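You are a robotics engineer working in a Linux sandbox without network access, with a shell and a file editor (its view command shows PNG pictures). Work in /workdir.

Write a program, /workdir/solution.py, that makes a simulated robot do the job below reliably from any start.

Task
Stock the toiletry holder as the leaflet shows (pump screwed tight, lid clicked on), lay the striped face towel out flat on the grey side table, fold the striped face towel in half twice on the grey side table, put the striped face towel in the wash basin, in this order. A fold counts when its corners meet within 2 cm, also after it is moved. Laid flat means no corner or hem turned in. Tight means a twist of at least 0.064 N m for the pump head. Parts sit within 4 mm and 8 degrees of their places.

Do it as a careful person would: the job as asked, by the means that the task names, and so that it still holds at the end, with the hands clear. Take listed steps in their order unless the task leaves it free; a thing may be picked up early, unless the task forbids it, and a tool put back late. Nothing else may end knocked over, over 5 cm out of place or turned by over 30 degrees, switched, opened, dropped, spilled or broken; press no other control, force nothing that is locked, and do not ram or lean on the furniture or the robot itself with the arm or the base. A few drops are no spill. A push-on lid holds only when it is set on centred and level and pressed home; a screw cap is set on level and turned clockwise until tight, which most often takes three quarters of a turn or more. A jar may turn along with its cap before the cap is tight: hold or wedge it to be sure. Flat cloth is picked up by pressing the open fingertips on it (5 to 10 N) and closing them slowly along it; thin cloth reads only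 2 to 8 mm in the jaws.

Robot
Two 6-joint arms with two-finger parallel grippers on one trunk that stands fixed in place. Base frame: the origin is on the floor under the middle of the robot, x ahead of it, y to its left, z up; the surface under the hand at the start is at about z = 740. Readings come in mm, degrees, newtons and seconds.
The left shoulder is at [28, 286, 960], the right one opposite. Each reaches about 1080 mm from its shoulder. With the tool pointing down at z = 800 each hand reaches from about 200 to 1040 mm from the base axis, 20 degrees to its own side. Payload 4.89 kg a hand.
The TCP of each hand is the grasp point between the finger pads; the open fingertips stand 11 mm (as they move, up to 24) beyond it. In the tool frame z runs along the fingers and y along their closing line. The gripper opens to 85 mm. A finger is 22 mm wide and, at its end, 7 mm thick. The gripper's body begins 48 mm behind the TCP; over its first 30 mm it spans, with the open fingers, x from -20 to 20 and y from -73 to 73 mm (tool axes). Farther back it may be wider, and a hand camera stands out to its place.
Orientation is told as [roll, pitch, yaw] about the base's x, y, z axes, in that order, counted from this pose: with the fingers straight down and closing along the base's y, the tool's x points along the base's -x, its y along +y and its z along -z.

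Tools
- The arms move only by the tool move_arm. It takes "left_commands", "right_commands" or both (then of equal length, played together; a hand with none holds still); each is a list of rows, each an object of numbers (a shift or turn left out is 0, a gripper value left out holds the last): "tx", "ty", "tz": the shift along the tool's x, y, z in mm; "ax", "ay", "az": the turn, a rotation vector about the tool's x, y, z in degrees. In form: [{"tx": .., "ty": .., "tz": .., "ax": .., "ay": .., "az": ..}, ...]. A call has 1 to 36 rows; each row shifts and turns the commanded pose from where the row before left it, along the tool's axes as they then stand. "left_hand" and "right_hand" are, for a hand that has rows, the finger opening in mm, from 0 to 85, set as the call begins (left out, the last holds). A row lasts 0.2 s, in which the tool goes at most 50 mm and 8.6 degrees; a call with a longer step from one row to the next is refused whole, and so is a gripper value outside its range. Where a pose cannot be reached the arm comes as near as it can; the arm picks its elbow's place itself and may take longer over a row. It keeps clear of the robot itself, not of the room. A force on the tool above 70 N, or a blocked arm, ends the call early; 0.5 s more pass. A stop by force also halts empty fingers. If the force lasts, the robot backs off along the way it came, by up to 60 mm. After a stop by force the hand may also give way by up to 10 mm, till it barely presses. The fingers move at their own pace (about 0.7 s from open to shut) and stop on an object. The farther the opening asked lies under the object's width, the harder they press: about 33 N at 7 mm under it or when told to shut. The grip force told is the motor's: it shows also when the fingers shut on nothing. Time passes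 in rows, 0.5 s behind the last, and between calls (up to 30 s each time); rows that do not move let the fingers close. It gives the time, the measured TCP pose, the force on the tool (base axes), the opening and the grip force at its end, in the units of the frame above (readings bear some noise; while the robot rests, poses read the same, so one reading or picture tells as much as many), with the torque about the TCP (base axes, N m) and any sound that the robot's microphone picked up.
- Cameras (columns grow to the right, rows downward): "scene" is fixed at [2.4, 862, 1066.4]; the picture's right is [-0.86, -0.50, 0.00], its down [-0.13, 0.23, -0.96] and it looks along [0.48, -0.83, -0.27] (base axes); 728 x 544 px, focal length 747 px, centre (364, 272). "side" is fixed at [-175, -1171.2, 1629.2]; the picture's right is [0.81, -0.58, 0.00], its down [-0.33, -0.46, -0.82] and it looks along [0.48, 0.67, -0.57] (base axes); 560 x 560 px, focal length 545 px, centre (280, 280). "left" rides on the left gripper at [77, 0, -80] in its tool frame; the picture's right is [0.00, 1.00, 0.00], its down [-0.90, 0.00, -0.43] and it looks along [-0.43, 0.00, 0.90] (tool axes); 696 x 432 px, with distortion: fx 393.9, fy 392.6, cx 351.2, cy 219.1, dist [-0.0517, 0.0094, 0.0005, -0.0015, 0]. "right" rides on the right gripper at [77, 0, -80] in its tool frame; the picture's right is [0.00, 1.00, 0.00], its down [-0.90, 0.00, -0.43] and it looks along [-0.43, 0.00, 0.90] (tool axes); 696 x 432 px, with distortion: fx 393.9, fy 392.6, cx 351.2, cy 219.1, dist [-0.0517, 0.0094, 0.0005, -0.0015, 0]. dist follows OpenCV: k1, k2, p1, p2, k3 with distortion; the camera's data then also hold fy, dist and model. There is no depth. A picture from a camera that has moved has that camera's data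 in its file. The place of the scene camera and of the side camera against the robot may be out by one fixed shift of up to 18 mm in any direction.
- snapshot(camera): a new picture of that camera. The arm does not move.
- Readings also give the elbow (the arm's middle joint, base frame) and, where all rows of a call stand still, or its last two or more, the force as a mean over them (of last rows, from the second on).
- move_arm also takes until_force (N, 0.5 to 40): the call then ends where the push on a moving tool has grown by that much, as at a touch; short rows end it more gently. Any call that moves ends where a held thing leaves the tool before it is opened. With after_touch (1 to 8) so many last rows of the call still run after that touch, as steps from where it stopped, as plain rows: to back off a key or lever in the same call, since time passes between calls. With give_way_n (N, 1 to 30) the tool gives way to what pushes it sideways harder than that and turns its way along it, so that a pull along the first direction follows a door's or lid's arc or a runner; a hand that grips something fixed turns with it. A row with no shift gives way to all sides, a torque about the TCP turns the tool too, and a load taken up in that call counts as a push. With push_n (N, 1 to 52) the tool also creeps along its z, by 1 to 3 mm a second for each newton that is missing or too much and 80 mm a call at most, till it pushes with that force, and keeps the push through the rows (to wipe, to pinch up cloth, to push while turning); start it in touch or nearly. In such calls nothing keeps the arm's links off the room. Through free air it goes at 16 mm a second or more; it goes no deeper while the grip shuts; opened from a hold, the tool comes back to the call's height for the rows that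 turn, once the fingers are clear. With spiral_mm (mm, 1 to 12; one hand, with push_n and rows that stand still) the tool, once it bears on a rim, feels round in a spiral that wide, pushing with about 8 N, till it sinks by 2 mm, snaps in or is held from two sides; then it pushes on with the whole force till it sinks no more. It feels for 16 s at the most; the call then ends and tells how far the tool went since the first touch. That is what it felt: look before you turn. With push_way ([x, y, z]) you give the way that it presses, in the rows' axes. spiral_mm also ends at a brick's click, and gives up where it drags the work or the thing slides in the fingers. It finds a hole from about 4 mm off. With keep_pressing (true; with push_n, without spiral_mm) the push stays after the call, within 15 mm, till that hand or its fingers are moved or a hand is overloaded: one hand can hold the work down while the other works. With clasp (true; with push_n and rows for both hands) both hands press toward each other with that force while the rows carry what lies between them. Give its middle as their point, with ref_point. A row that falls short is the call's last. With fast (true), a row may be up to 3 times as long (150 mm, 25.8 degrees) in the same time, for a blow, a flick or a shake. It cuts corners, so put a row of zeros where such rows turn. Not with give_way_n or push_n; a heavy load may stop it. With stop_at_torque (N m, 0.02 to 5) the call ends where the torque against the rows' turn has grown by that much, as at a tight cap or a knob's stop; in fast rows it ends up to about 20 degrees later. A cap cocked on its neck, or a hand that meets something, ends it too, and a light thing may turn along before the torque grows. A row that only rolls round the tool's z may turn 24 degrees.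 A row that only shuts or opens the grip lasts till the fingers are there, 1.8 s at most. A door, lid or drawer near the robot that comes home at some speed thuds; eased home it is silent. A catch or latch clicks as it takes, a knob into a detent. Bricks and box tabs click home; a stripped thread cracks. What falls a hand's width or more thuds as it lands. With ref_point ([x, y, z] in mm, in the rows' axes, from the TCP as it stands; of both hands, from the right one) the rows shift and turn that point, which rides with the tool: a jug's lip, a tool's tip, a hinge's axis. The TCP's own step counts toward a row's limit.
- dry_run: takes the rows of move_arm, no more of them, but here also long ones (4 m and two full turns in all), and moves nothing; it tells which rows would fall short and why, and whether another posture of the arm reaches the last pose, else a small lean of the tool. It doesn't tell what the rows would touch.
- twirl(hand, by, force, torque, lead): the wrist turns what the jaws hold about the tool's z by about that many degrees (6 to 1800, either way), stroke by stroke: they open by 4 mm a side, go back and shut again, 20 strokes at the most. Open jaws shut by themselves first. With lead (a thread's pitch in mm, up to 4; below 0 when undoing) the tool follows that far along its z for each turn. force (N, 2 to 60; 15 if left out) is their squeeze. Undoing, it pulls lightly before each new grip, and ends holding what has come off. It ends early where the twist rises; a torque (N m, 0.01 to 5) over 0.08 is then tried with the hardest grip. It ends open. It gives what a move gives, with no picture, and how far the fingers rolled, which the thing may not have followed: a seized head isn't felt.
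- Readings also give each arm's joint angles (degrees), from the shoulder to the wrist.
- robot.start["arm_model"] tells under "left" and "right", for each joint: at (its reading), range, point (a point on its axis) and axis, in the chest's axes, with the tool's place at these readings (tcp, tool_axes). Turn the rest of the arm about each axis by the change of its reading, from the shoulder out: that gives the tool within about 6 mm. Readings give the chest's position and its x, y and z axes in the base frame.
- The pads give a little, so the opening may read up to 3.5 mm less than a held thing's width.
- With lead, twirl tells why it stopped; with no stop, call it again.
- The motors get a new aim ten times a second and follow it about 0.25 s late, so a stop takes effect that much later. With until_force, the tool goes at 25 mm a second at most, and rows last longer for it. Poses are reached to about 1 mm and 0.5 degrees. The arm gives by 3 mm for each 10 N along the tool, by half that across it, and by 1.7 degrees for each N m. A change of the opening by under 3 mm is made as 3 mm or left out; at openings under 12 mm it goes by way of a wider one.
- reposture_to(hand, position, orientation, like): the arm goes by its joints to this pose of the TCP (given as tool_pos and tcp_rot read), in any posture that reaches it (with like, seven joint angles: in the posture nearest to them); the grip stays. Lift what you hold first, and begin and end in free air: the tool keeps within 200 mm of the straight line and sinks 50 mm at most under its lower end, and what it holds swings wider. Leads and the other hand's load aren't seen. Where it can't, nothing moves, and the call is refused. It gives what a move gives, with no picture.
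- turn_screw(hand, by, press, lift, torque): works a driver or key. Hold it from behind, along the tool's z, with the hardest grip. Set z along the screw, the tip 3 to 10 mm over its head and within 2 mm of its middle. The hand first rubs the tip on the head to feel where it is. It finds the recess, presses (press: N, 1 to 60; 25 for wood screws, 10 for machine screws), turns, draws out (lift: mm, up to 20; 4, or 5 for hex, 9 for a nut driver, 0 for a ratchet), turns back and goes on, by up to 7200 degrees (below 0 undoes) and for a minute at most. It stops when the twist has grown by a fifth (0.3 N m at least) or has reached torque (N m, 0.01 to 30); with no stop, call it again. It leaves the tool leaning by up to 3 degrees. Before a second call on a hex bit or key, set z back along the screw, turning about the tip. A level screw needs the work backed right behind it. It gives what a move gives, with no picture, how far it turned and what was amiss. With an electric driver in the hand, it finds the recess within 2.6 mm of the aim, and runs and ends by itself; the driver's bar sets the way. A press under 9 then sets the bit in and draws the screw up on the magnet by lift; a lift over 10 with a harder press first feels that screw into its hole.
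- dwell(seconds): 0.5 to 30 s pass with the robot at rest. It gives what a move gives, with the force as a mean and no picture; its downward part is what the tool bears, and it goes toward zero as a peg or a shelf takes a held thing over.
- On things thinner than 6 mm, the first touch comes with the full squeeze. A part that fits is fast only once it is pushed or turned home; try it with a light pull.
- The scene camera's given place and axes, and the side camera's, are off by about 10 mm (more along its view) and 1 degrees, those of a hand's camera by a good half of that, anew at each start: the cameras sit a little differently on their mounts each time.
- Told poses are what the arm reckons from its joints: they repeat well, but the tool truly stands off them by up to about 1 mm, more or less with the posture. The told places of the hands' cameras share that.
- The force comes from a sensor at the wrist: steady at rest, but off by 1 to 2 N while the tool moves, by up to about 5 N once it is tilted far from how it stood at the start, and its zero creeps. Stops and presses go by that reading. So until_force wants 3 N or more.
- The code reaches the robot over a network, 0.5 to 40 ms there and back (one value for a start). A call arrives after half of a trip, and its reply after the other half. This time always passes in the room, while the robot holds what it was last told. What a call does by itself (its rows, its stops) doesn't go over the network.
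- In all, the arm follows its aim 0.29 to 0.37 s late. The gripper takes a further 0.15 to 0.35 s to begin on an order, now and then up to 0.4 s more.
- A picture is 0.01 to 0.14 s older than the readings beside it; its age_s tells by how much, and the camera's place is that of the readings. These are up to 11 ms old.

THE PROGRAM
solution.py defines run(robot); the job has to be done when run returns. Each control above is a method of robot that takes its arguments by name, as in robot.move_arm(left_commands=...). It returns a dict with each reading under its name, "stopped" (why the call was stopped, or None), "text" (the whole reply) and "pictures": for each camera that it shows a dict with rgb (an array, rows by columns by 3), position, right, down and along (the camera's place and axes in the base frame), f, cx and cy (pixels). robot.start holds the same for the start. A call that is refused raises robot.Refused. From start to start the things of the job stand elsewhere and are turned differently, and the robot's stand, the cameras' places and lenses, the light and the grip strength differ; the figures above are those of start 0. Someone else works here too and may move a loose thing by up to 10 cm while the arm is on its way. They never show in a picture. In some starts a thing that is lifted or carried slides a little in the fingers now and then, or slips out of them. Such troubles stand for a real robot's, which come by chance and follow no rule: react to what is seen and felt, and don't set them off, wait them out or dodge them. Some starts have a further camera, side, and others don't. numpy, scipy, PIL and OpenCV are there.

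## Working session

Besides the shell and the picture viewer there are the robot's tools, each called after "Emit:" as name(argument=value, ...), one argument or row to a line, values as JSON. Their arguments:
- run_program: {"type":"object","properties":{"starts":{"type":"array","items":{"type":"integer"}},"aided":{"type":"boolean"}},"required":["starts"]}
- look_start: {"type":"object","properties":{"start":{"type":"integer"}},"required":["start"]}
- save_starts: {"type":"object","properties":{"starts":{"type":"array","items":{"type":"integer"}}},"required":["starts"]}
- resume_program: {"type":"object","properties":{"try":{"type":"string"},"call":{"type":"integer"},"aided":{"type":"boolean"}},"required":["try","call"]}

Start 0 reads:
time: 0.0
left_tool_pos: [534.9, 168.9, 1059.9]
left_tcp_rot: [0.0, 0.0, 0.0]
left_ft_force: [0.0, 0.0, 0.0]
left_moment: [0.0, 0.0, 0.0]
left_grip_width: 85.1
left_grip_force: 0.1
left_joint angles: [13.4, 4.9, 0.0, 97.1, 102.0, 90.0, 13.4]
left_elbow: [94.1, 405.0, 1383.0]
right_tool_pos: [636.4, -278.2, 1033.2]
right_tcp_rot: [0.0, 0.1, 0.1]
right_ft_force: [0.0, 0.0, 0.0]
right_moment: [0.0, 0.0, 0.0]
right_grip_width: 85.1
right_grip_force: 0.0
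right_joint angles: [0.8, 13.5, 0.0, 90.9, 104.3, 90.0, 0.7]
right_elbow: [159.0, -411.9, 1373.1]
chest position: [-0.1, 0.1, 960.1]
chest axes: [[1.0, 0.0, 0.0], [0.0, 1.0, 0.0], [0.0, 0.0, 1.0]]
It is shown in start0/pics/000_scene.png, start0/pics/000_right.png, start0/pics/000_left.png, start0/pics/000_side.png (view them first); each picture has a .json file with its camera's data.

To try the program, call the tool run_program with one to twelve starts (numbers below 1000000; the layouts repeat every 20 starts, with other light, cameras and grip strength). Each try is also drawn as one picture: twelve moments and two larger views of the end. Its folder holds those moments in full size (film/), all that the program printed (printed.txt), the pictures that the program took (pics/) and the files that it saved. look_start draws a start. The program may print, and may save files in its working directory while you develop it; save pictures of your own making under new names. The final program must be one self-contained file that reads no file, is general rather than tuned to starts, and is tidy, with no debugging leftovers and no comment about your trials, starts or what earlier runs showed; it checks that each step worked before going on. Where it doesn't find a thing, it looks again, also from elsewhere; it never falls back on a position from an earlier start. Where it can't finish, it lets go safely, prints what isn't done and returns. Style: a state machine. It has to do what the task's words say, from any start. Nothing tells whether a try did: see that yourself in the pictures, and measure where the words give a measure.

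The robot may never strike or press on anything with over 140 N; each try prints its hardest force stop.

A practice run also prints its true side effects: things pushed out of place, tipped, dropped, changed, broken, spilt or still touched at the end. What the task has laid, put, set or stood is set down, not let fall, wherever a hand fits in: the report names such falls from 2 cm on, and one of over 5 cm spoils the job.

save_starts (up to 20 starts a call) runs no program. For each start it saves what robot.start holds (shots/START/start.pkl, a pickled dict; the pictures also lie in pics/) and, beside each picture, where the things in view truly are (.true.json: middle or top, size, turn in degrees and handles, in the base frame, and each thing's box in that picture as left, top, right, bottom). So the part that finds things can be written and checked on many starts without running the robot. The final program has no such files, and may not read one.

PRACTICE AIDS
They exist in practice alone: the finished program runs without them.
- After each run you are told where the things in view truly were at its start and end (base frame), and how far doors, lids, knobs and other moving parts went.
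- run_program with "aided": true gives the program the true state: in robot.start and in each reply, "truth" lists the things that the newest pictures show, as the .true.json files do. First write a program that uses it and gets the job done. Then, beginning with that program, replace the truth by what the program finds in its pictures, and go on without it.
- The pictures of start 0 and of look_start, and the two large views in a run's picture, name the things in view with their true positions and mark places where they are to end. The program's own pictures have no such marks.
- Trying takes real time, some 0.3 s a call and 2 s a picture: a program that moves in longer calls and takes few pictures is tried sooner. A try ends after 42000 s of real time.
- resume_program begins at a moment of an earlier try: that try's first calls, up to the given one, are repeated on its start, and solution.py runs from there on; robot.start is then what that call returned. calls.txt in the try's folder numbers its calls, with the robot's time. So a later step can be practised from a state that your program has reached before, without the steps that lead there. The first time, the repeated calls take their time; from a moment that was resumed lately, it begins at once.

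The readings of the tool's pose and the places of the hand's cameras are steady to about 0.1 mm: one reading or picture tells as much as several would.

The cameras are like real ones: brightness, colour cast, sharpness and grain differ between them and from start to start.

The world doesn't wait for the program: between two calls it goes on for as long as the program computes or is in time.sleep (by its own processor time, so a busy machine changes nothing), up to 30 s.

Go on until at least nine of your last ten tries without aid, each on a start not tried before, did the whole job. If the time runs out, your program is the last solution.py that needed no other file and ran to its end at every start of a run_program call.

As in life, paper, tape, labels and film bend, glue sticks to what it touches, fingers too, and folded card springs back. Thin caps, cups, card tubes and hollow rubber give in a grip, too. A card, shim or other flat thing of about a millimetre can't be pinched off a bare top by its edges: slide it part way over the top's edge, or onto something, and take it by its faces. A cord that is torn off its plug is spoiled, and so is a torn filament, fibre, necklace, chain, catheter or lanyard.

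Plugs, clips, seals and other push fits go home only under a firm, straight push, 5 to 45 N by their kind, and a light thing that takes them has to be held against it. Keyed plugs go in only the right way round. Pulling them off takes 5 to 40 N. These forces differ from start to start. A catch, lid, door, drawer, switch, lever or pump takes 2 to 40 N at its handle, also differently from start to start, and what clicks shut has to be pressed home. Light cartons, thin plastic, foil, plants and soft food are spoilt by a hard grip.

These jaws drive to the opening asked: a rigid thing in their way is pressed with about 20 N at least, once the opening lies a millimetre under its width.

```bash
cd /workdir; ls -laR . | head -50; nproc; free -g; python3 -c "import cv2,scipy,numpy,sys;print(cv2.__version__,scipy.__version__,numpy.__version__,sys.version)"; pip list 2>/dev/null
```

```text
.:
total 16
drwxr-xr-x  4 agent agent 4096 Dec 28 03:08 .
drwxr-xr-x 22 root  root  4096 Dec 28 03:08 ..
drwxr-xr-x  2 agent agent 4096 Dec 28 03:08 pics
drwxr-xr-x  3 agent agent 4096 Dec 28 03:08 start0

./pics:
total 8
drwxr-xr-x 2 agent agent 4096 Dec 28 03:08 .
drwxr-xr-x 4 agent agent 4096 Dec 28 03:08 ..

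./start0:
total 12
drwxr-xr-x 3 agent agent 4096 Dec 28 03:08 .
drwxr-xr-x 4 agent agent 4096 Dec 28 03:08 ..
drwxr-xr-x 2 agent agent 4096 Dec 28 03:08 pics

./start0/pics:
total 1996
drwxr-xr-x 2 agent agent   4096 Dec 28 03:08 .
drwxr-xr-x 3 agent agent   4096 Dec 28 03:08 ..
-rw-r--r-- 1 agent agent    271 Jan  1  1970 000_left.json
-rw-r--r-- 1 agent agent 396869 Jan  1  1970 000_left.png
-rw-r--r-- 1 agent agent    274 Jan  1  1970 000_right.json
-rw-r--r-- 1 agent agent 392541 Jan  1  1970 000_right.png
-rw-r--r-- 1 agent agent    194 Jan  1  1970 000_scene.json
-rw-r--r-- 1 agent agent 671470 Jan  1  1970 000_scene.png
-rw-r--r-- 1 agent agent    197 Jan  1  1970 000_side.json
-rw-r--r-- 1 agent agent 556155 Jan  1  1970 000_side.png
2
               total        used        free      shared  buff/cache   available
Mem:               3           0           3           0           0           3
Swap:              0           0           0
4.12.0 1.16.1 2.3.5 3.13.15 (main, Aug  5 2026, 12:25:43) [GCC 15.3.0]
```

View /workdir/start0/pics/000_scene.png

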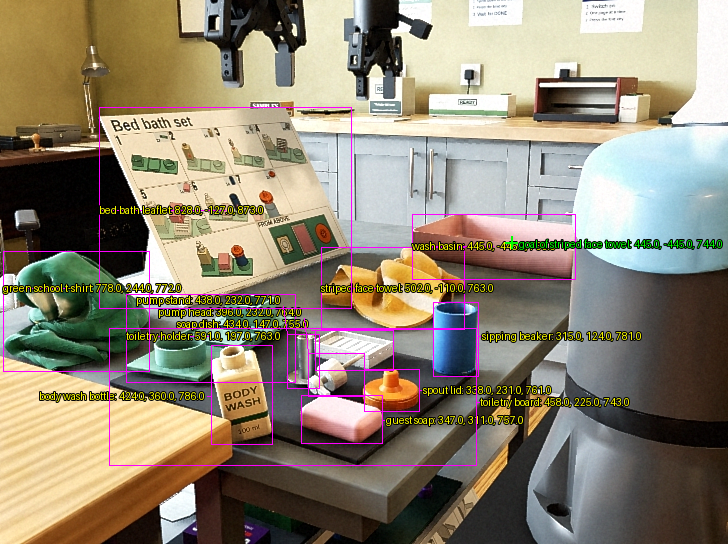

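View /workdir/start0/pics/000_right.png

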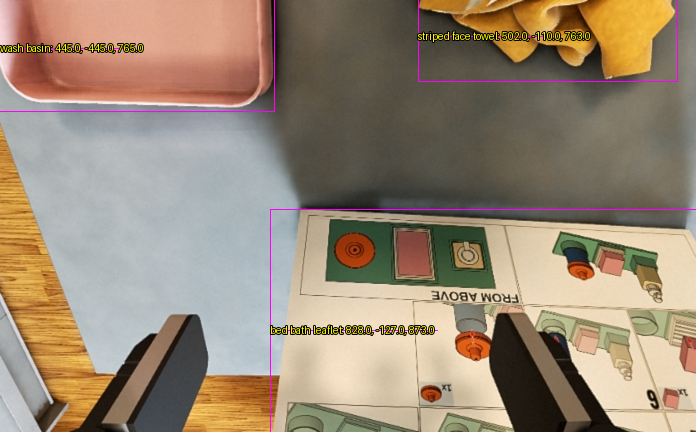

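View /workdir/start0/pics/000_left.png

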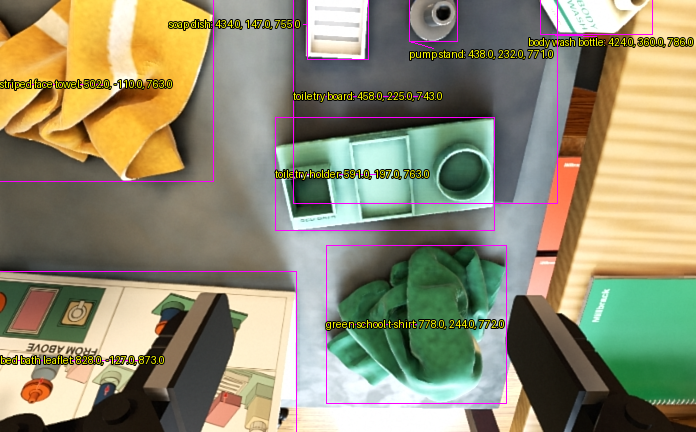

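View /workdir/start0/pics/000_side.png

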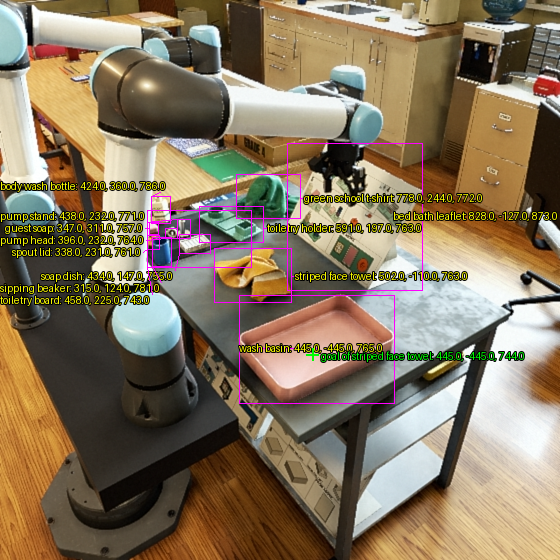

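Emit:
save_starts(
  starts=[0,1,2,3,4,5,6,7,8,9,10,11,12,13,14,15,16,17,18,19],
)

```text
shots/0: start.pkl, pics/000_scene.true.json, pics/000_right.true.json, pics/000_left.true.json, pics/000_side.true.json
shots/1: start.pkl, pics/000_scene.true.json, pics/000_right.true.json, pics/000_left.true.json, pics/000_side.true.json
shots/2: start.pkl, pics/000_scene.true.json, pics/000_right.true.json, pics/000_left.true.json, pics/000_side.true.json
shots/3: start.pkl, pics/000_scene.true.json, pics/000_right.true.json, pics/000_left.true.json, pics/000_side.true.json
shots/4: start.pkl, pics/000_scene.true.json, pics/000_right.true.json, pics/000_left.true.json, pics/000_side.true.json
shots/5: start.pkl, pics/000_scene.true.json, pics/000_right.true.json, pics/000_left.true.json, pics/000_side.true.json
shots/6: start.pkl, pics/000_scene.true.json, pics/000_right.true.json, pics/000_left.true.json, pics/000_side.true.json
shots/7: start.pkl, pics/000_scene.true.json, pics/000_right.true.json, pics/000_left.true.json, pics/000_side.true.json
shots/8: start.pkl, pics/000_scene.true.json, pics/000_right.true.json, pics/000_left.true.json, pics/000_side.true.json
shots/9: start.pkl, pics/000_scene.true.json, pics/000_right.true.json, pics/000_left.true.json, pics/000_side.true.json
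shots/10: start.pkl, pics/000_scene.true.json, pics/000_right.true.json, pics/000_left.true.json, pics/000_side.true.json
shots/11: start.pkl, pics/000_scene.true.json, pics/000_right.true.json, pics/000_left.true.json, pics/000_side.true.json
shots/12: start.pkl, pics/000_scene.true.json, pics/000_right.true.json, pics/000_left.true.json, pics/000_side.true.json
shots/13: start.pkl, pics/000_scene.true.json, pics/000_right.true.json, pics/000_left.true.json, pics/000_side.true.json
shots/14: start.pkl, pics/000_scene.true.json, pics/000_right.true.json, pics/000_left.true.json, pics/000_side.true.json
shots/15: start.pkl, pics/000_scene.true.json, pics/000_right.true.json, pics/000_left.true.json, pics/000_side.true.json
shots/16: start.pkl, pics/000_scene.true.json, pics/000_right.true.json, pics/000_left.true.json, pics/000_side.true.json
shots/17: start.pkl, pics/000_scene.true.json, pics/000_right.true.json, pics/000_left.true.json, pics/000_side.true.json
shots/18: start.pkl, pics/000_scene.true.json, pics/000_right.true.json, pics/000_left.true.json, pics/000_side.true.json
shots/19: start.pkl, pics/000_scene.true.json, pics/000_right.true.json, pics/000_left.true.json, pics/000_side.true.json
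```

```bash
cd /workdir; cat start0/pics/*.json; ls -R shots | head -40
```

```text
{"position": [457.5, 168.3, 1139.6], "right": [0.0023, 1.0, -0.002], "down": [0.9033, -0.0012, 0.429], "along": [0.429, -0.0028, -0.9033], "f": 393.9, "cx": 351.2, "cy": 219.1, "fy": 392.6, "dist": [-0.0517, 0.0094, 0.0005, -0.0015, 0], "model": "radial", "age_s": 0.098}{"position": [560.3, -278.1, 1113.5], "right": [0.0002, 1.0, -0.0018], "down": [0.9042, 0.0006, 0.4271], "along": [0.4271, -0.0017, -0.9042], "f": 393.9, "cx": 351.2, "cy": 219.1, "fy": 392.6, "dist": [-0.0517, 0.0094, 0.0005, -0.0015, 0], "model": "radial", "age_s": 0.072}{"position": [2.4, 862.0, 1066.4], "right": [-0.8648, -0.5022, 0.0], "down": [-0.1333, 0.2295, -0.9641], "along": [0.4842, -0.8337, -0.2654], "f": 747.3, "cx": 364.0, "cy": 272.0, "age_s": 0.09}{"position": [-175.0, -1171.2, 1629.2], "right": [0.8133, -0.5819, 0.0], "down": [-0.3319, -0.4638, -0.8214], "along": [0.478, 0.668, -0.5704], "f": 545.0, "cx": 280.0, "cy": 280.0, "age_s": 0.099}shots:
0
1
10
11
12
13
14
15
16
17
18
19
2
3
4
5
6
7
8
9

shots/0:
pics
start.pkl

shots/0/pics:
000_left.json
000_left.png
000_left.true.json
000_right.json
000_right.png
000_right.true.json
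000_scene.json
000_scene.png
000_scene.true.json
000_side.json
000_side.png
000_side.true.json
```

```bash
cd /workdir; cat shots/0/pics/000_scene.true.json; echo; python3 -c "
import pickle,numpy as np
s=pickle.load(open('shots/0/start.pkl','rb'))
for k,v in s.items():
    if k=='pictures':
        for c,p in v.items(): print(c,{a:(b if a!='rgb' else b.shape) for a,b in p.items()})
    else: print(k,':',v)
"
```

```text
{"time_s": 0.0, "things": [{"name": "toiletry holder", "centre": [591.0, 197.0, 763.0], "size": [220.0, 96.0, 35.0], "yaw": 98.0, "tilt": 0, "foot_top_z": [746.0, 781.0], "box": [126, 294, 295, 382]}, {"name": "body wash bottle", "centre": [424.0, 360.0, 786.0], "size": [40.0, 40.0, 83.0], "yaw": 135.0, "tilt": 12, "foot_top_z": [739.0, 832.0], "box": [211, 345, 272, 444]}, {"name": "soap dish", "centre": [434.0, 147.0, 755.0], "size": [52.0, 80.0, 18.0], "yaw": -93.0, "tilt": 0, "foot_top_z": [746.0, 764.0], "box": [315, 330, 393, 370]}, {"name": "guest soap", "centre": [347.0, 311.0, 757.0], "size": [42.0, 68.0, 22.0], "yaw": -93.0, "tilt": 0, "foot_top_z": [746.0, 768.0], "box": [301, 395, 382, 443]}, {"name": "sipping beaker", "centre": [315.0, 124.0, 781.0], "size": [47.0, 47.0, 70.0], "yaw": 3.0, "tilt": 0, "foot_top_z": [746.0, 816.0], "box": [433, 302, 478, 376]}, {"name": "pump head", "centre": [396.0, 232.0, 764.0], "size": [29.0, 36.0, 69.0], "yaw": 104.0, "tilt": 107, "foot_top_z": [736.0, 791.0], "box": [308, 353, 364, 396]}, {"name": "spout lid", "centre": [338.0, 231.0, 761.0], "size": [55.0, 55.0, 30.0], "yaw": -93.0, "tilt": 0, "foot_top_z": [746.0, 776.0], "box": [364, 369, 419, 411]}, {"name": "striped face towel", "centre": [502.0, -110.0, 763.0], "corners": [[435.0, -194.0, 747.0], [535.0, -220.0, 743.0], [582.0, -18.0, 756.0], [437.0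, 30.0, 746.0]], "top_z": 805.0, "own_corners": [[585.0, -27.0, 743.0], [505.0, -152.0, 742.0], [535.0, -220.0, 743.0], [437.0, 30.0, 746.0]], "lies_open": 0.28, "box": [321, 247, 464, 329]}, {"name": "grey side table", "top": [610.0, -120.0, 740.0], "size": [990.0, 690.0], "yaw": -90.0}, {"name": "basin", "top": [445.0, -445.0, 744.0], "size": [204.0, 314.0], "yaw": -93.0}, {"name": "bed bath leaflet", "centre": [828.0, -127.0, 873.0], "size": [420.0, 193.0, 265.0], "yaw": -94.0, "tilt": 0, "foot_top_z": [740.0, 1005.0], "box": [99, 107, 351, 308]}, {"name": "pump stand", "centre": [438.0, 232.0, 771.0], "size": [42.0, 41.0, 50.0], "yaw": -93.0, "tilt": 0, "foot_top_z": [746.0, 796.0], "box": [287, 334, 319, 388]}, {"name": "toiletry board", "centre": [458.0, 225.0, 743.0], "size": [240.0, 320.0, 6.0], "yaw": -93.0, "tilt": 0, "foot_top_z": [740.0, 746.0], "box": [109, 328, 476, 465]}, {"name": "wash basin", "centre": [445.0, -445.0, 765.0], "size": [210.0, 320.0, 50.0], "yaw": -93.0, "tilt": 0, "foot_top_z": [740.0, 790.0], "box": [412, 214, 575, 279]}, {"name": "green school t-shirt", "centre": [778.0, 244.0, 772.0], "corners": [[677.0, 295.0, 744.0], [825.0, 127.0, 748.0], [877.0, 200.0, 742.0], [707.0, 344.0, 743.0]], "top_z": 851.0, "own_corners": [[699.0, 240.0, 741.0], [771.0, 248.0, 741.0], [827.0, 146.0, 741.0], [723.0, 321.0, 741.0]], "lies_open": 0.2, "neck": [862.0, 221.0, 745.0], "box": [3, 251, 149, 371]}]}
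stopped : None
text : time: 0.0
left_tool_pos: [534.9, 168.9, 1059.9]
left_tcp_rot: [0.0, 0.0, 0.0]
left_ft_force: [0.0, 0.0, 0.0]
left_moment: [0.0, 0.0, 0.0]
left_grip_width: 85.1
left_grip_force: 0.1
left_joint angles: [13.4, 4.9, 0.0, 97.1, 102.0, 90.0, 13.4]
left_elbow: [94.1, 405.0, 1383.0]
right_tool_pos: [636.4, -278.2, 1033.2]
right_tcp_rot: [0.0, 0.1, 0.1]
right_ft_force: [0.0, 0.0, 0.0]
right_moment: [0.0, 0.0, 0.0]
right_grip_width: 85.1
right_grip_force: 0.0
right_joint angles: [0.8, 13.5, 0.0, 90.9, 104.3, 90.0, 0.7]
right_elbow: [159.0, -411.9, 1373.1]
chest position: [-0.1, 0.1, 960.1]
chest axes: [[1.0, 0.0, 0.0], [0.0, 1.0, 0.0], [0.0, 0.0, 1.0]]
time : 0.0
left_tool_pos : [534.9, 168.9, 1059.9]
left_tcp_rot : [0.0, 0.0, 0.0]
left_ft_force : [0.0, 0.0, 0.0]
left_moment : [0.0, 0.0, 0.0]
left_grip_width : 85.1
left_grip_force : 0.1
left_joint angles : [13.4, 4.9, 0.0, 97.1, 102.0, 90.0, 13.4]
left_elbow : [94.1, 405.0, 1383.0]
right_tool_pos : [636.4, -278.2, 1033.2]
right_tcp_rot : [0.0, 0.1, 0.1]
right_ft_force : [0.0, 0.0, 0.0]
right_moment : [0.0, 0.0, 0.0]
right_grip_width : 85.1
right_grip_force : 0.0
right_joint angles : [0.8, 13.5, 0.0, 90.9, 104.3, 90.0, 0.7]
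right_elbow : [159.0, -411.9, 1373.1]
chest position : [-0.1, 0.1, 960.1]
chest axes : [[1.0, 0.0, 0.0], [0.0, 1.0, 0.0], [0.0, 0.0, 1.0]]
scene {'position': array([   2.4,  862. , 1066.4]), 'right': array([-0.8648, -0.5022,  0.    ]), 'down': array([-0.1333,  0.2295, -0.9641]), 'along': array([ 0.4842, -0.8337, -0.2654]), 'f': 747.3, 'cx': 364.0, 'cy': 272.0, 'age_s': 0.09, 'rgb': (544, 728, 3)}
right {'position': array([ 560.3, -278.1, 1113.5]), 'right': array([ 2.0e-04,  1.0e+00, -1.8e-03]), 'down': array([9.042e-01, 6.000e-04, 4.271e-01]), 'along': array([ 0.4271, -0.0017, -0.9042]), 'f': 393.9, 'cx': 351.2, 'cy': 219.1, 'fy': 392.6, 'dist': array([-0.0517,  0.0094,  0.0005, -0.0015,  0.    ]), 'model': 'radial', 'age_s': 0.072, 'rgb': (432, 696, 3)}
left {'position': array([ 457.5,  168.3, 1139.6]), 'right': array([ 0.0023,  1.    , -0.002 ]), 'down': array([ 0.9033, -0.0012,  0.429 ]), 'along': array([ 0.429 , -0.0028, -0.9033]), 'f': 393.9, 'cx': 351.2, 'cy': 219.1, 'fy': 392.6, 'dist': array([-0.0517,  0.0094,  0.0005, -0.0015,  0.    ]), 'model': 'radial', 'age_s': 0.098, 'rgb': (432, 696, 3)}
side {'position': array([ -175. , -1171.2,  1629.2]), 'right': array([ 0.8133, -0.5819,  0.    ]), 'down': array([-0.3319, -0.4638, -0.8214]), 'along': array([ 0.478 ,  0.668 , -0.5704]), 'f': 545.0, 'cx': 280.0, 'cy': 280.0, 'age_s': 0.099, 'rgb': (560, 560, 3)}
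arm_model : {'left': {'at': [13.41, 4.94, 0.0, 97.07, 102.04, 89.96, 13.36], 'range': [[-170.0, 170.0], [-95.0, 112.0], [0.0, 0.0], [2.0, 164.0], [-66.0, 273.0], [-170.0, 170.0], [-175.0, 175.0]], 'point': [[60.0, 420.0, 0.0], [28.0, 285.8, 0.0], [28.0, 285.8, 0.0], [94.0, 404.7, 423.4], [467.0, 315.8, 341.8], [437.5, 192.2, 341.8], [534.8, 169.0, 241.9]], 'axis': [[0.0, 0.0, -1.0], [0.2319, 0.9727, 0.0], [0.0, 0.0, 0.0], [0.2319, 0.9727, 0.0], [-0.2319, -0.9727, 0.0], [0.9727, -0.2319, 0.0004], [-0.0003, 0.0008, 1.0]], 'slides': [False, False, False, False, False, False, False], 'tcp': [534.9, 168.9, 99.8], 'tool_axes': [[-1.0, 0.0009, -0.0003], [0.0009, 1.0, -0.0008], [0.0003, -0.0008, -1.0]]}, 'right': {'at': [0.77, 13.49, 0.0, 90.93, 104.31, 90.03, 0.69], 'range': [[-170.0, 170.0], [-95.0, 112.0], [0.0, 0.0], [2.0, 164.0], [-66.0, 273.0], [-170.0, 170.0], [-175.0, 175.0]], 'point': [[60.0, -420.0, 0.0], [58.1, -282.0, 0.0], [58.1, -282.0, 0.0], [159.0, -411.7, 413.3], [538.6, -406.6, 315.7], [536.9, -279.6, 315.7], [636.7, -278.3, 215.5]], 'axis': [[0.0, 0.0, 1.0], [-0.0135, 0.9999, 0.0], [0.0, 0.0, 0.0], [-0.0135, 0.9999, 0.0], [0.0135, -0.9999, 0.0], [-0.9999, -0.0135, 0.0019], [-0.0019, -0.0005, -1.0]], 'slides': [False, False, False, False, False, False, False], 'tcp': [636.5, -278.4, 73.4], 'tool_axes': [[-1.0, -0.0014, 0.0019], [-0.0014, 1.0, -0.0005], [-0.0019, -0.0005, -1.0]]}}
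```

```bash
cd /workdir; mkdir -p v; python3 -c "
import cv2,numpy as np
for g in range(5):
    ims=[cv2.imread(f'shots/{i}/pics/000_scene.png') for i in range(g*4,g*4+4)]
    print([i.shape for i in ims])
    ims=[cv2.resize(i,(728,544)) for i in ims]
    cv2.imwrite(f'v/scene{g}.png',np.vstack([np.hstack(ims[:2]),np.hstack(ims[2:])]))
"
```

```text
[(544, 728, 3), (544, 728, 3), (544, 728, 3), (544, 728, 3)]
[(544, 728, 3), (544, 728, 3), (544, 728, 3), (544, 728, 3)]
[(544, 728, 3), (544, 728, 3), (544, 728, 3), (544, 728, 3)]
[(544, 728, 3), (544, 728, 3), (544, 728, 3), (544, 728, 3)]
[(544, 728, 3), (544, 728, 3), (544, 728, 3), (544, 728, 3)]
```

View /workdir/v/scene0.png

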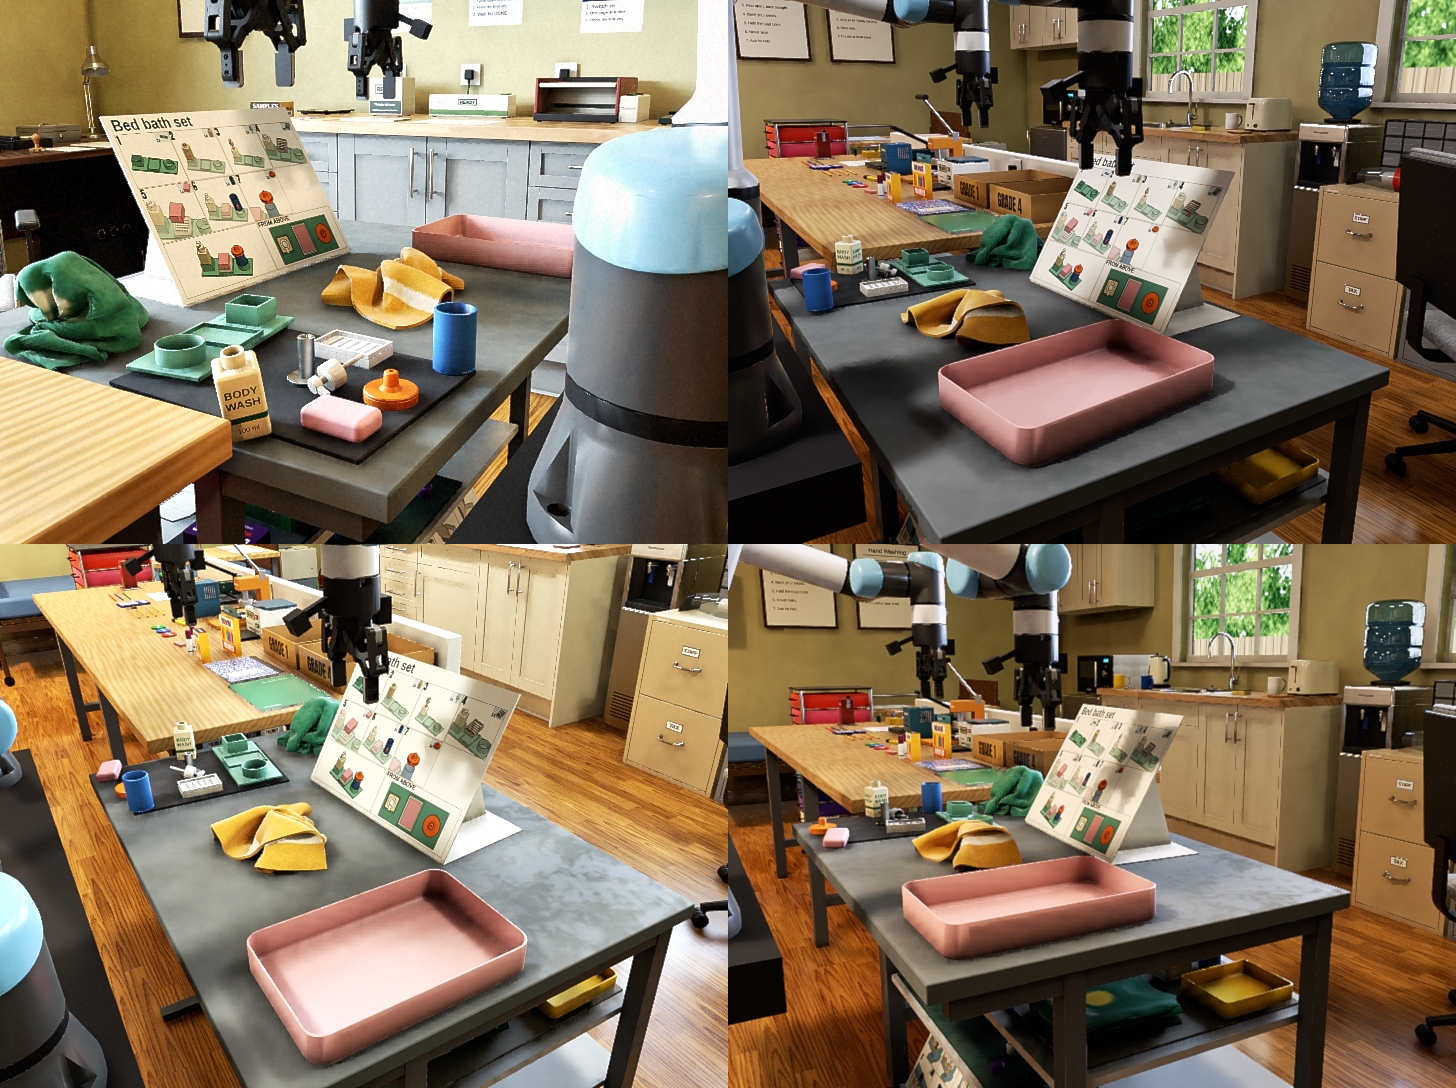

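View /workdir/v/scene1.png

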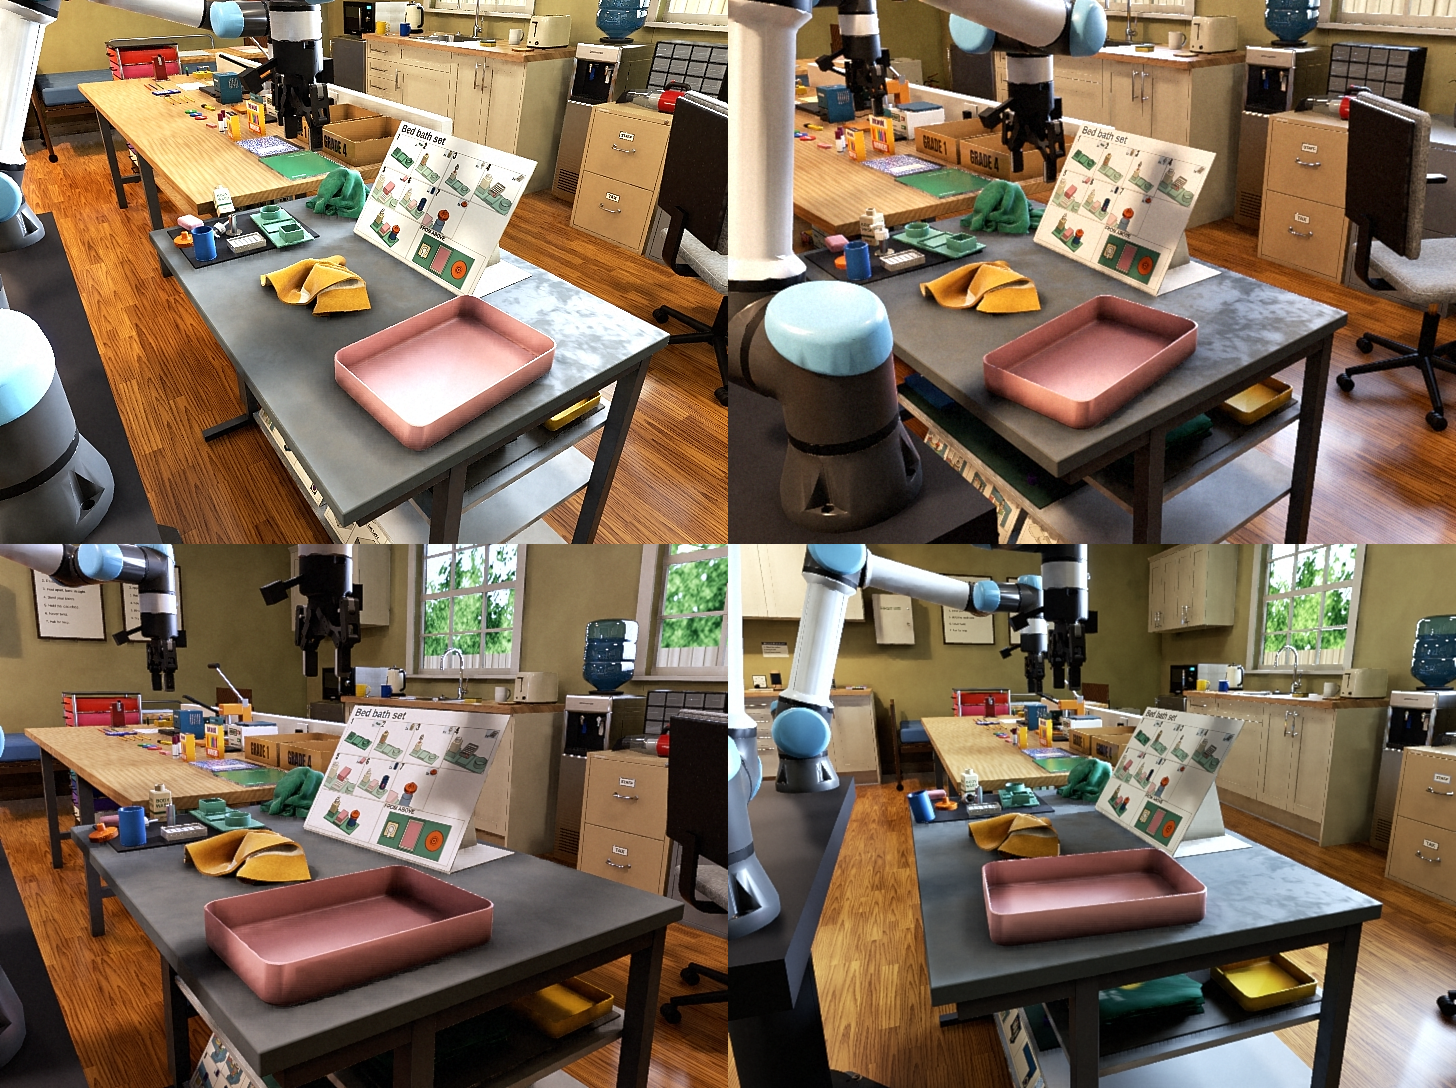

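```bash
cd /workdir; cat > truth.py <<'E'
import json,glob
def truth(i):
    d={}
    for f in sorted(glob.glob(f'/workdir/shots/{i}/pics/000_*.true.json')):
        for t in json.load(open(f))['things']:
            d.setdefault(t['name'],t)
    return d
E
python3 -c "
from truth import *
names={}
for i in range(20):
    for n,t in truth(i).items(): names.setdefault(n,[]).append((i,t))
for n,l in names.items():
    print(n,len(l))
    if n in ('basin',): continue
    for i,t in l:
        if 'corners' in t: print('  ',i,t['centre'],t['top_z'],t['lies_open'])
        else: print('  ',i,*[ (list(map(int,t[k])) if isinstance(t[k],list) else t[k]) for k in ('centre','top','size','yaw','tilt') if k in t])
"
```

```text
toiletry holder 20
   0 [591, 197, 763] [220, 96, 35] 98.0 0
   1 [510, 225, 763] [220, 96, 35] -90.0 0
   2 [570, 323, 763] [220, 96, 35] -95.0 0
   3 [656, 205, 761] [220, 96, 35] -93.0 5
   4 [652, 243, 763] [220, 96, 35] 85.0 0
   5 [614, 356, 763] [220, 96, 35] 101.0 0
   6 [610, 375, 763] [220, 96, 35] -90.0 0
   7 [603, 314, 762] [220, 96, 35] 83.0 1
   8 [613, 282, 763] [220, 96, 35] -88.0 0
   9 [639, 380, 763] [220, 96, 35] -88.0 0
   10 [621, 374, 763] [220, 96, 35] -91.0 0
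   11 [539, 253, 762] [220, 96, 35] 76.0 1
   12 [571, 325, 763] [220, 96, 35] -91.0 0
   13 [560, 325, 763] [220, 96, 35] -90.0 0
   14 [683, 307, 762] [220, 96, 35] 74.0 1
   15 [601, 291, 763] [220, 96, 35] -79.0 0
   16 [590, 376, 763] [220, 96, 35] -108.0 0
   17 [660, 325, 763] [220, 96, 35] -90.0 0
   18 [522, 301, 763] [220, 96, 35] 93.0 0
   19 [649, 343, 762] [220, 96, 35] -102.0 3
body wash bottle 20
   0 [424, 360, 786] [40, 40, 83] 135.0 12
   1 [370, 323, 787] [40, 40, 83] 42.0 0
   2 [471, 436, 787] [40, 40, 83] -109.0 0
   3 [495, 388, 787] [40, 40, 83] -75.0 0
   4 [565, 426, 783] [40, 40, 83] 87.0 40
   5 [505, 463, 787] [40, 40, 83] -63.0 0
   6 [490, 455, 787] [40, 40, 83] -90.0 0
   7 [478, 372, 787] [40, 40, 83] -170.0 0
   8 [517, 375, 787] [40, 40, 83] 35.0 0
   9 [468, 482, 787] [40, 40, 83] -178.0 0
   10 [503, 456, 787] [40, 40, 83] -91.0 0
   11 [426, 420, 787] [40, 40, 83] 72.0 0
   12 [489, 439, 787] [40, 40, 83] 81.0 0
   13 [471, 473, 785] [40, 40, 83] 151.0 30
   14 [575, 476, 787] [40, 40, 83] 5.0 0
   15 [487, 361, 787] [40, 40, 83] -120.0 0
   16 [420, 485, 787] [40, 40, 83] 127.0 0
   17 [529, 428, 787] [40, 40, 83] -156.0 0
   18 [375, 364, 787] [40, 40, 83] 100.0 0
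   19 [472, 477, 787] [40, 40, 83] -179.0 0
soap dish 20
   0 [434, 147, 755] [52, 80, 18] -93.0 0
   1 [390, 145, 755] [52, 80, 18] -90.0 0
   2 [444, 253, 755] [52, 80, 18] -95.0 0
   3 [512, 211, 755] [52, 80, 18] 76.0 0
   4 [540, 195, 755] [52, 80, 18] -90.0 0
   5 [490, 295, 755] [52, 80, 18] -90.0 0
   6 [490, 295, 755] [52, 80, 18] -90.0 0
   7 [490, 195, 755] [52, 80, 18] -90.0 0
   8 [495, 198, 755] [52, 80, 18] -88.0 0
   9 [522, 295, 755] [52, 80, 18] -88.0 0
   10 [500, 296, 755] [52, 80, 18] -91.0 0
   11 [386, 249, 755] [52, 80, 18] -92.0 0
   12 [450, 247, 755] [52, 80, 18] -91.0 0
   13 [440, 245, 755] [52, 80, 18] -90.0 0
   14 [523, 303, 755] [52, 80, 18] 11.0 0
   15 [440, 195, 755] [52, 80, 18] -90.0 0
   16 [440, 295, 755] [52, 80, 18] -90.0 0
   17 [531, 262, 755] [52, 80, 18] 92.0 0
   18 [390, 195, 755] [52, 80, 18] -90.0 0
   19 [490, 295, 755] [52, 80, 18] -90.0 0
guest soap 20
   0 [347, 311, 757] [42, 68, 22] -93.0 0
   1 [287, 339, 757] [42, 68, 22] -54.0 0
   2 [299, 435, 755] [42, 68, 22] -22.0 7
   3 [357, 162, 757] [42, 68, 22] -19.0 8
   4 [461, 386, 757] [42, 68, 22] 12.0 0
   5 [426, 485, 757] [42, 68, 22] 171.0 0
   6 [395, 455, 757] [42, 68, 22] -90.0 0
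   7 [378, 392, 757] [42, 68, 22] -84.0 0
   8 [401, 383, 757] [42, 68, 22] 13.0 0
   9 [379, 462, 757] [42, 68, 22] 21.0 0
   10 [379, 482, 757] [42, 68, 22] -31.0 0
   11 [266, 419, 757] [42, 68, 22] 142.0 0
   12 [357, 408, 757] [42, 68, 22] -91.0 0
   13 [349, 443, 757] [42, 68, 22] 76.0 0
   14 [458, 478, 757] [42, 68, 22] -93.0 0
   15 [307, 362, 757] [42, 68, 22] -137.0 0
   16 [308, 462, 757] [42, 68, 22] -118.0 0
   17 [424, 410, 757] [42, 68, 22] 147.0 0
   18 [242, 393, 755] [42, 68, 22] 176.0 13
   19 [354, 478, 757] [42, 68, 22] 36.0 0
sipping beaker 20
   0 [315, 124, 781] [47, 47, 70] 3.0 0
   1 [260, 106, 781] [47, 47, 70] 82.0 0
   2 [320, 240, 781] [47, 47, 70] -166.0 0
   3 [623, 374, 781] [47, 47, 70] -122.0 0
   4 [438, 190, 781] [47, 47, 70] -90.0 0
   5 [388, 290, 781] [47, 47, 70] -90.0 0
   6 [388, 290, 781] [47, 47, 70] -90.0 0
   7 [337, 178, 779] [47, 47, 70] 29.0 12
   8 [396, 145, 779] [47, 47, 70] 19.0 15
   9 [384, 289, 781] [47, 47, 70] 29.0 0
   10 [398, 293, 781] [47, 47, 70] -91.0 0
   11 [534, 433, 781] [47, 47, 70] 37.0 0
   12 [348, 243, 781] [47, 47, 70] -91.0 0
   13 [329, 221, 781] [47, 47, 70] 31.0 0
   14 [417, 265, 781] [47, 47, 70] -90.0 0
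   15 [338, 190, 781] [47, 47, 70] -90.0 0
   16 [313, 243, 779] [47, 47, 70] -72.0 13
   17 [403, 223, 781] [47, 47, 70] 80.0 0
   18 [257, 175, 781] [47, 47, 70] -40.0 0
   19 [388, 290, 781] [47, 47, 70] -90.0 0
pump head 20
   0 [396, 232, 764] [29, 36, 69] 104.0 107
   1 [415, 254, 764] [29, 36, 69] 8.0 107
   2 [437, 318, 765] [29, 36, 69] -29.0 108
   3 [520, 305, 758] [29, 36, 69] -162.0 90
   4 [517, 294, 764] [29, 36, 69] -123.0 107
   5 [484, 381, 785] [29, 36, 69] -90.0 3
   6 [438, 391, 758] [29, 36, 69] -67.0 90
   7 [464, 285, 765] [29, 36, 69] 145.0 110
   8 [526, 290, 758] [29, 36, 69] 113.0 90
   9 [553, 361, 760] [29, 36, 69] -22.0 90
   10 [496, 382, 785] [29, 36, 69] -91.0 3
   11 [417, 313, 758] [29, 36, 69] -48.0 90
   12 [442, 298, 764] [29, 36, 69] -162.0 107
   13 [409, 298, 758] [29, 36, 69] -103.0 90
   14 [564, 443, 767] [29, 36, 69] 73.0 108
   15 [464, 296, 764] [29, 36, 69] 125.0 107
   16 [428, 357, 763] [29, 36, 69] -32.0 107
   17 [534, 331, 785] [29, 36, 69] -90.0 3
   18 [437, 276, 758] [29, 36, 69] -35.0 90
   19 [519, 426, 759] [29, 36, 69] -65.0 90
spout lid 20
   0 [338, 231, 761] [55, 55, 30] -93.0 0
   1 [290, 224, 761] [55, 55, 30] -90.0 0
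   2 [316, 326, 761] [55, 55, 30] -112.0 0
   3 [354, 286, 761] [55, 55, 30] 141.0 0
   4 [421, 293, 761] [55, 55, 30] 155.0 0
   5 [402, 372, 761] [55, 55, 30] -90.0 0
   6 [347, 369, 761] [55, 55, 30] -123.0 13
   7 [402, 275, 761] [55, 55, 30] -176.0 0
   8 [393, 274, 761] [55, 55, 30] -88.0 0
   9 [419, 370, 761] [55, 55, 30] -88.0 0
   10 [401, 377, 761] [55, 55, 30] -91.0 0
   11 [318, 324, 761] [55, 55, 30] 167.0 0
   12 [351, 327, 761] [55, 55, 30] -91.0 0
   13 [340, 324, 761] [55, 55, 30] -90.0 0
   14 [416, 384, 761] [55, 55, 30] 121.0 0
   15 [325, 271, 761] [55, 55, 30] 46.0 0
   16 [340, 374, 761] [55, 55, 30] -90.0 0
   17 [422, 323, 761] [55, 55, 30] -107.0 0
   18 [262, 273, 761] [55, 55, 30] 89.0 0
   19 [347, 369, 761] [55, 55, 30] -113.0 13
striped face towel 20
   0 [502.0, -110.0, 763.0] 805.0 0.28
   1 [466.0, -134.0, 765.0] 809.0 0.28
   2 [499.0, -30.0, 765.0] 805.0 0.28
   3 [568.0, -63.0, 765.0] 810.0 0.28
   4 [600.0, -91.0, 764.0] 804.0 0.28
   5 [544.0, 32.0, 765.0] 808.0 0.28
   6 [536.0, 31.0, 765.0] 807.0 0.28
   7 [532.0, -88.0, 765.0] 808.0 0.28
   8 [541.0, -73.0, 765.0] 810.0 0.27
   9 [563.0, -5.0, 765.0] 808.0 0.28
   10 [572.0, 49.0, 765.0] 808.0 0.28
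   11 [466.0, -34.0, 765.0] 809.0 0.28
   12 [504.0, -15.0, 764.0] 808.0 0.27
   13 [473.0, -53.0, 764.0] 806.0 0.28
   14 [595.0, 9.0, 765.0] 808.0 0.28
   15 [474.0, -57.0, 764.0] 808.0 0.27
   16 [483.0, 27.0, 764.0] 808.0 0.29
   17 [615.0, -49.0, 765.0] 808.0 0.28
   18 [471.0, -70.0, 765.0] 805.0 0.28
   19 [567.0, 33.0, 765.0] 809.0 0.28
grey side table 20
   0 [610, -120, 740] [990, 690] -90.0
   1 [560, -120, 740] [990, 690] -90.0
   2 [610, -20, 740] [990, 690] -90.0
   3 [660, -70, 740] [990, 690] -90.0
   4 [710, -70, 740] [990, 690] -90.0
   5 [660, 30, 740] [990, 690] -90.0
   6 [660, 30, 740] [990, 690] -90.0
   7 [660, -70, 740] [990, 690] -90.0
   8 [660, -70, 740] [990, 690] -90.0
   9 [660, 30, 740] [990, 690] -90.0
   10 [660, 30, 740] [990, 690] -90.0
   11 [560, -20, 740] [990, 690] -90.0
   12 [610, -20, 740] [990, 690] -90.0
   13 [610, -20, 740] [990, 690] -90.0
   14 [710, 30, 740] [990, 690] -90.0
   15 [610, -70, 740] [990, 690] -90.0
   16 [610, 30, 740] [990, 690] -90.0
   17 [710, -20, 740] [990, 690] -90.0
   18 [560, -70, 740] [990, 690] -90.0
   19 [660, 30, 740] [990, 690] -90.0
basin 20
bed bath leaflet 20
   0 [828, -127, 873] [420, 193, 265] -94.0 0
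   1 [784, -130, 873] [420, 193, 265] -87.0 0
   2 [775, -18, 873] [420, 193, 265] -85.0 0
   3 [861, -42, 873] [420, 193, 265] -93.0 0
   4 [909, -73, 873] [420, 193, 265] -88.0 0
   5 [890, 25, 873] [420, 193, 265] -92.0 0
   6 [862, 46, 873] [420, 193, 265] -82.0 0
   7 [879, -57, 873] [420, 193, 265] -89.0 0
   8 [889, -51, 873] [420, 193, 265] -90.0 0
   9 [845, 35, 873] [420, 193, 265] -85.0 0
   10 [855, 39, 873] [420, 193, 265] -96.0 0
   11 [773, -10, 873] [420, 193, 265] -93.0 0
   12 [791, -10, 873] [420, 193, 265] -95.0 0
   13 [813, -27, 873] [420, 193, 265] -87.0 0
   14 [919, 28, 873] [420, 193, 265] -89.0 0
   15 [810, -76, 873] [420, 193, 265] -84.0 0
   16 [741, 19, 873] [420, 193, 265] -89.0 0
   17 [850, -9, 873] [420, 193, 265] -88.0 0
   18 [749, -47, 873] [420, 193, 265] -86.0 0
   19 [856, 21, 873] [420, 193, 265] -94.0 0
pump stand 20
   0 [438, 232, 771] [42, 41, 50] -93.0 0
   1 [390, 231, 771] [42, 41, 50] -90.0 0
   2 [451, 339, 771] [42, 41, 50] -95.0 0
   3 [488, 289, 771] [42, 41, 50] -91.0 0
   4 [540, 281, 771] [42, 41, 50] -90.0 0
   5 [490, 381, 771] [42, 41, 50] -90.0 0
   6 [490, 381, 771] [42, 41, 50] -90.0 0
   7 [490, 281, 771] [42, 41, 50] -90.0 0
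   8 [493, 284, 771] [42, 41, 50] -88.0 0
   9 [519, 381, 771] [42, 41, 50] -88.0 0
   10 [501, 382, 771] [42, 41, 50] -91.0 0
   11 [388, 335, 771] [42, 41, 50] -92.0 0
   12 [451, 333, 771] [42, 41, 50] -91.0 0
   13 [440, 331, 771] [42, 41, 50] -90.0 0
   14 [540, 381, 771] [42, 41, 50] -90.0 0
   15 [440, 281, 771] [42, 41, 50] -90.0 0
   16 [440, 381, 771] [42, 41, 50] -90.0 0
   17 [540, 331, 771] [42, 41, 50] -90.0 0
   18 [390, 281, 771] [42, 41, 50] -90.0 0
   19 [490, 381, 771] [42, 41, 50] -90.0 0
toiletry board 20
   0 [458, 225, 743] [240, 320, 6] -93.0 0
   1 [410, 225, 743] [240, 320, 6] -90.0 0
   2 [470, 331, 743] [240, 320, 6] -95.0 0
   3 [508, 283, 743] [240, 320, 6] -91.0 0
   4 [560, 275, 743] [240, 320, 6] -90.0 0
   5 [510, 375, 743] [240, 320, 6] -90.0 0
   6 [510, 375, 743] [240, 320, 6] -90.0 0
   7 [510, 275, 743] [240, 320, 6] -90.0 0
   8 [513, 279, 743] [240, 320, 6] -88.0 0
   9 [539, 376, 743] [240, 320, 6] -88.0 0
   10 [521, 376, 743] [240, 320, 6] -91.0 0
   11 [408, 328, 743] [240, 320, 6] -92.0 0
   12 [471, 326, 743] [240, 320, 6] -91.0 0
   13 [460, 325, 743] [240, 320, 6] -90.0 0
   14 [560, 375, 743] [240, 320, 6] -90.0 0
   15 [460, 275, 743] [240, 320, 6] -90.0 0
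   16 [460, 375, 743] [240, 320, 6] -90.0 0
   17 [560, 325, 743] [240, 320, 6] -90.0 0
   18 [410, 275, 743] [240, 320, 6] -90.0 0
   19 [510, 375, 743] [240, 320, 6] -90.0 0
wash basin 20
   0 [445, -445, 765] [210, 320, 50] -93.0 0
   1 [471, -450, 765] [210, 320, 50] -84.0 0
   2 [490, -395, 765] [210, 320, 50] -90.0 0
   3 [511, -422, 765] [210, 320, 50] -89.0 0
   4 [639, -430, 765] [210, 320, 50] -85.0 0
   5 [512, -315, 765] [210, 320, 50] -79.0 0
   6 [508, -313, 765] [210, 320, 50] -90.0 0
   7 [563, -417, 765] [210, 320, 50] -95.0 0
   8 [525, -393, 765] [210, 320, 50] -80.0 0
   9 [565, -318, 765] [210, 320, 50] -85.0 0
   10 [553, -306, 765] [210, 320, 50] -95.0 0
   11 [405, -347, 765] [210, 320, 50] -91.0 0
   12 [523, -365, 765] [210, 320, 50] -92.0 0
   13 [516, -360, 765] [210, 320, 50] -100.0 0
   14 [571, -324, 765] [210, 320, 50] -93.0 0
   15 [528, -429, 765] [210, 320, 50] -94.0 0
   16 [587, -338, 765] [210, 320, 50] -91.0 0
   17 [601, -377, 765] [210, 320, 50] -94.0 0
   18 [426, -418, 765] [210, 320, 50] -98.0 0
   19 [533, -311, 765] [210, 320, 50] -101.0 0
green school t-shirt 18
   0 [778.0, 244.0, 772.0] 851.0 0.2
   1 [728.0, 245.0, 772.0] 851.0 0.2
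   2 [778.0, 344.0, 772.0] 851.0 0.2
   3 [828.0, 295.0, 772.0] 851.0 0.2
   4 [878.0, 294.0, 772.0] 851.0 0.2
   5 [828.0, 394.0, 772.0] 851.0 0.2
   6 [828.0, 394.0, 772.0] 851.0 0.2
   7 [828.0, 294.0, 772.0] 851.0 0.2
   9 [828.0, 394.0, 772.0] 851.0 0.2
   10 [828.0, 394.0, 772.0] 851.0 0.2
   11 [728.0, 344.0, 772.0] 851.0 0.2
   12 [778.0, 344.0, 772.0] 851.0 0.2
   13 [778.0, 344.0, 772.0] 851.0 0.2
   15 [778.0, 294.0, 772.0] 851.0 0.2
   16 [778.0, 394.0, 772.0] 851.0 0.2
   17 [878.0, 344.0, 772.0] 851.0 0.2
   18 [728.0, 294.0, 772.0] 851.0 0.2
   19 [828.0, 394.0, 772.0] 851.0 0.2
spiral notebook 9
   1 [745, 550, 783] [200, 250, 7] -180.0 0
   4 [895, 600, 783] [200, 250, 7] -180.0 0
   7 [845, 600, 783] [200, 250, 7] -180.0 0
   10 [845, 700, 783] [200, 250, 7] -180.0 0
   12 [795, 650, 783] [200, 250, 7] -180.0 0
   15 [795, 600, 783] [200, 250, 7] -180.0 0
   16 [795, 700, 783] [200, 250, 7] -180.0 0
   18 [745, 600, 783] [200, 250, 7] -180.0 0
   19 [845, 700, 783] [200, 250, 7] -180.0 0
```

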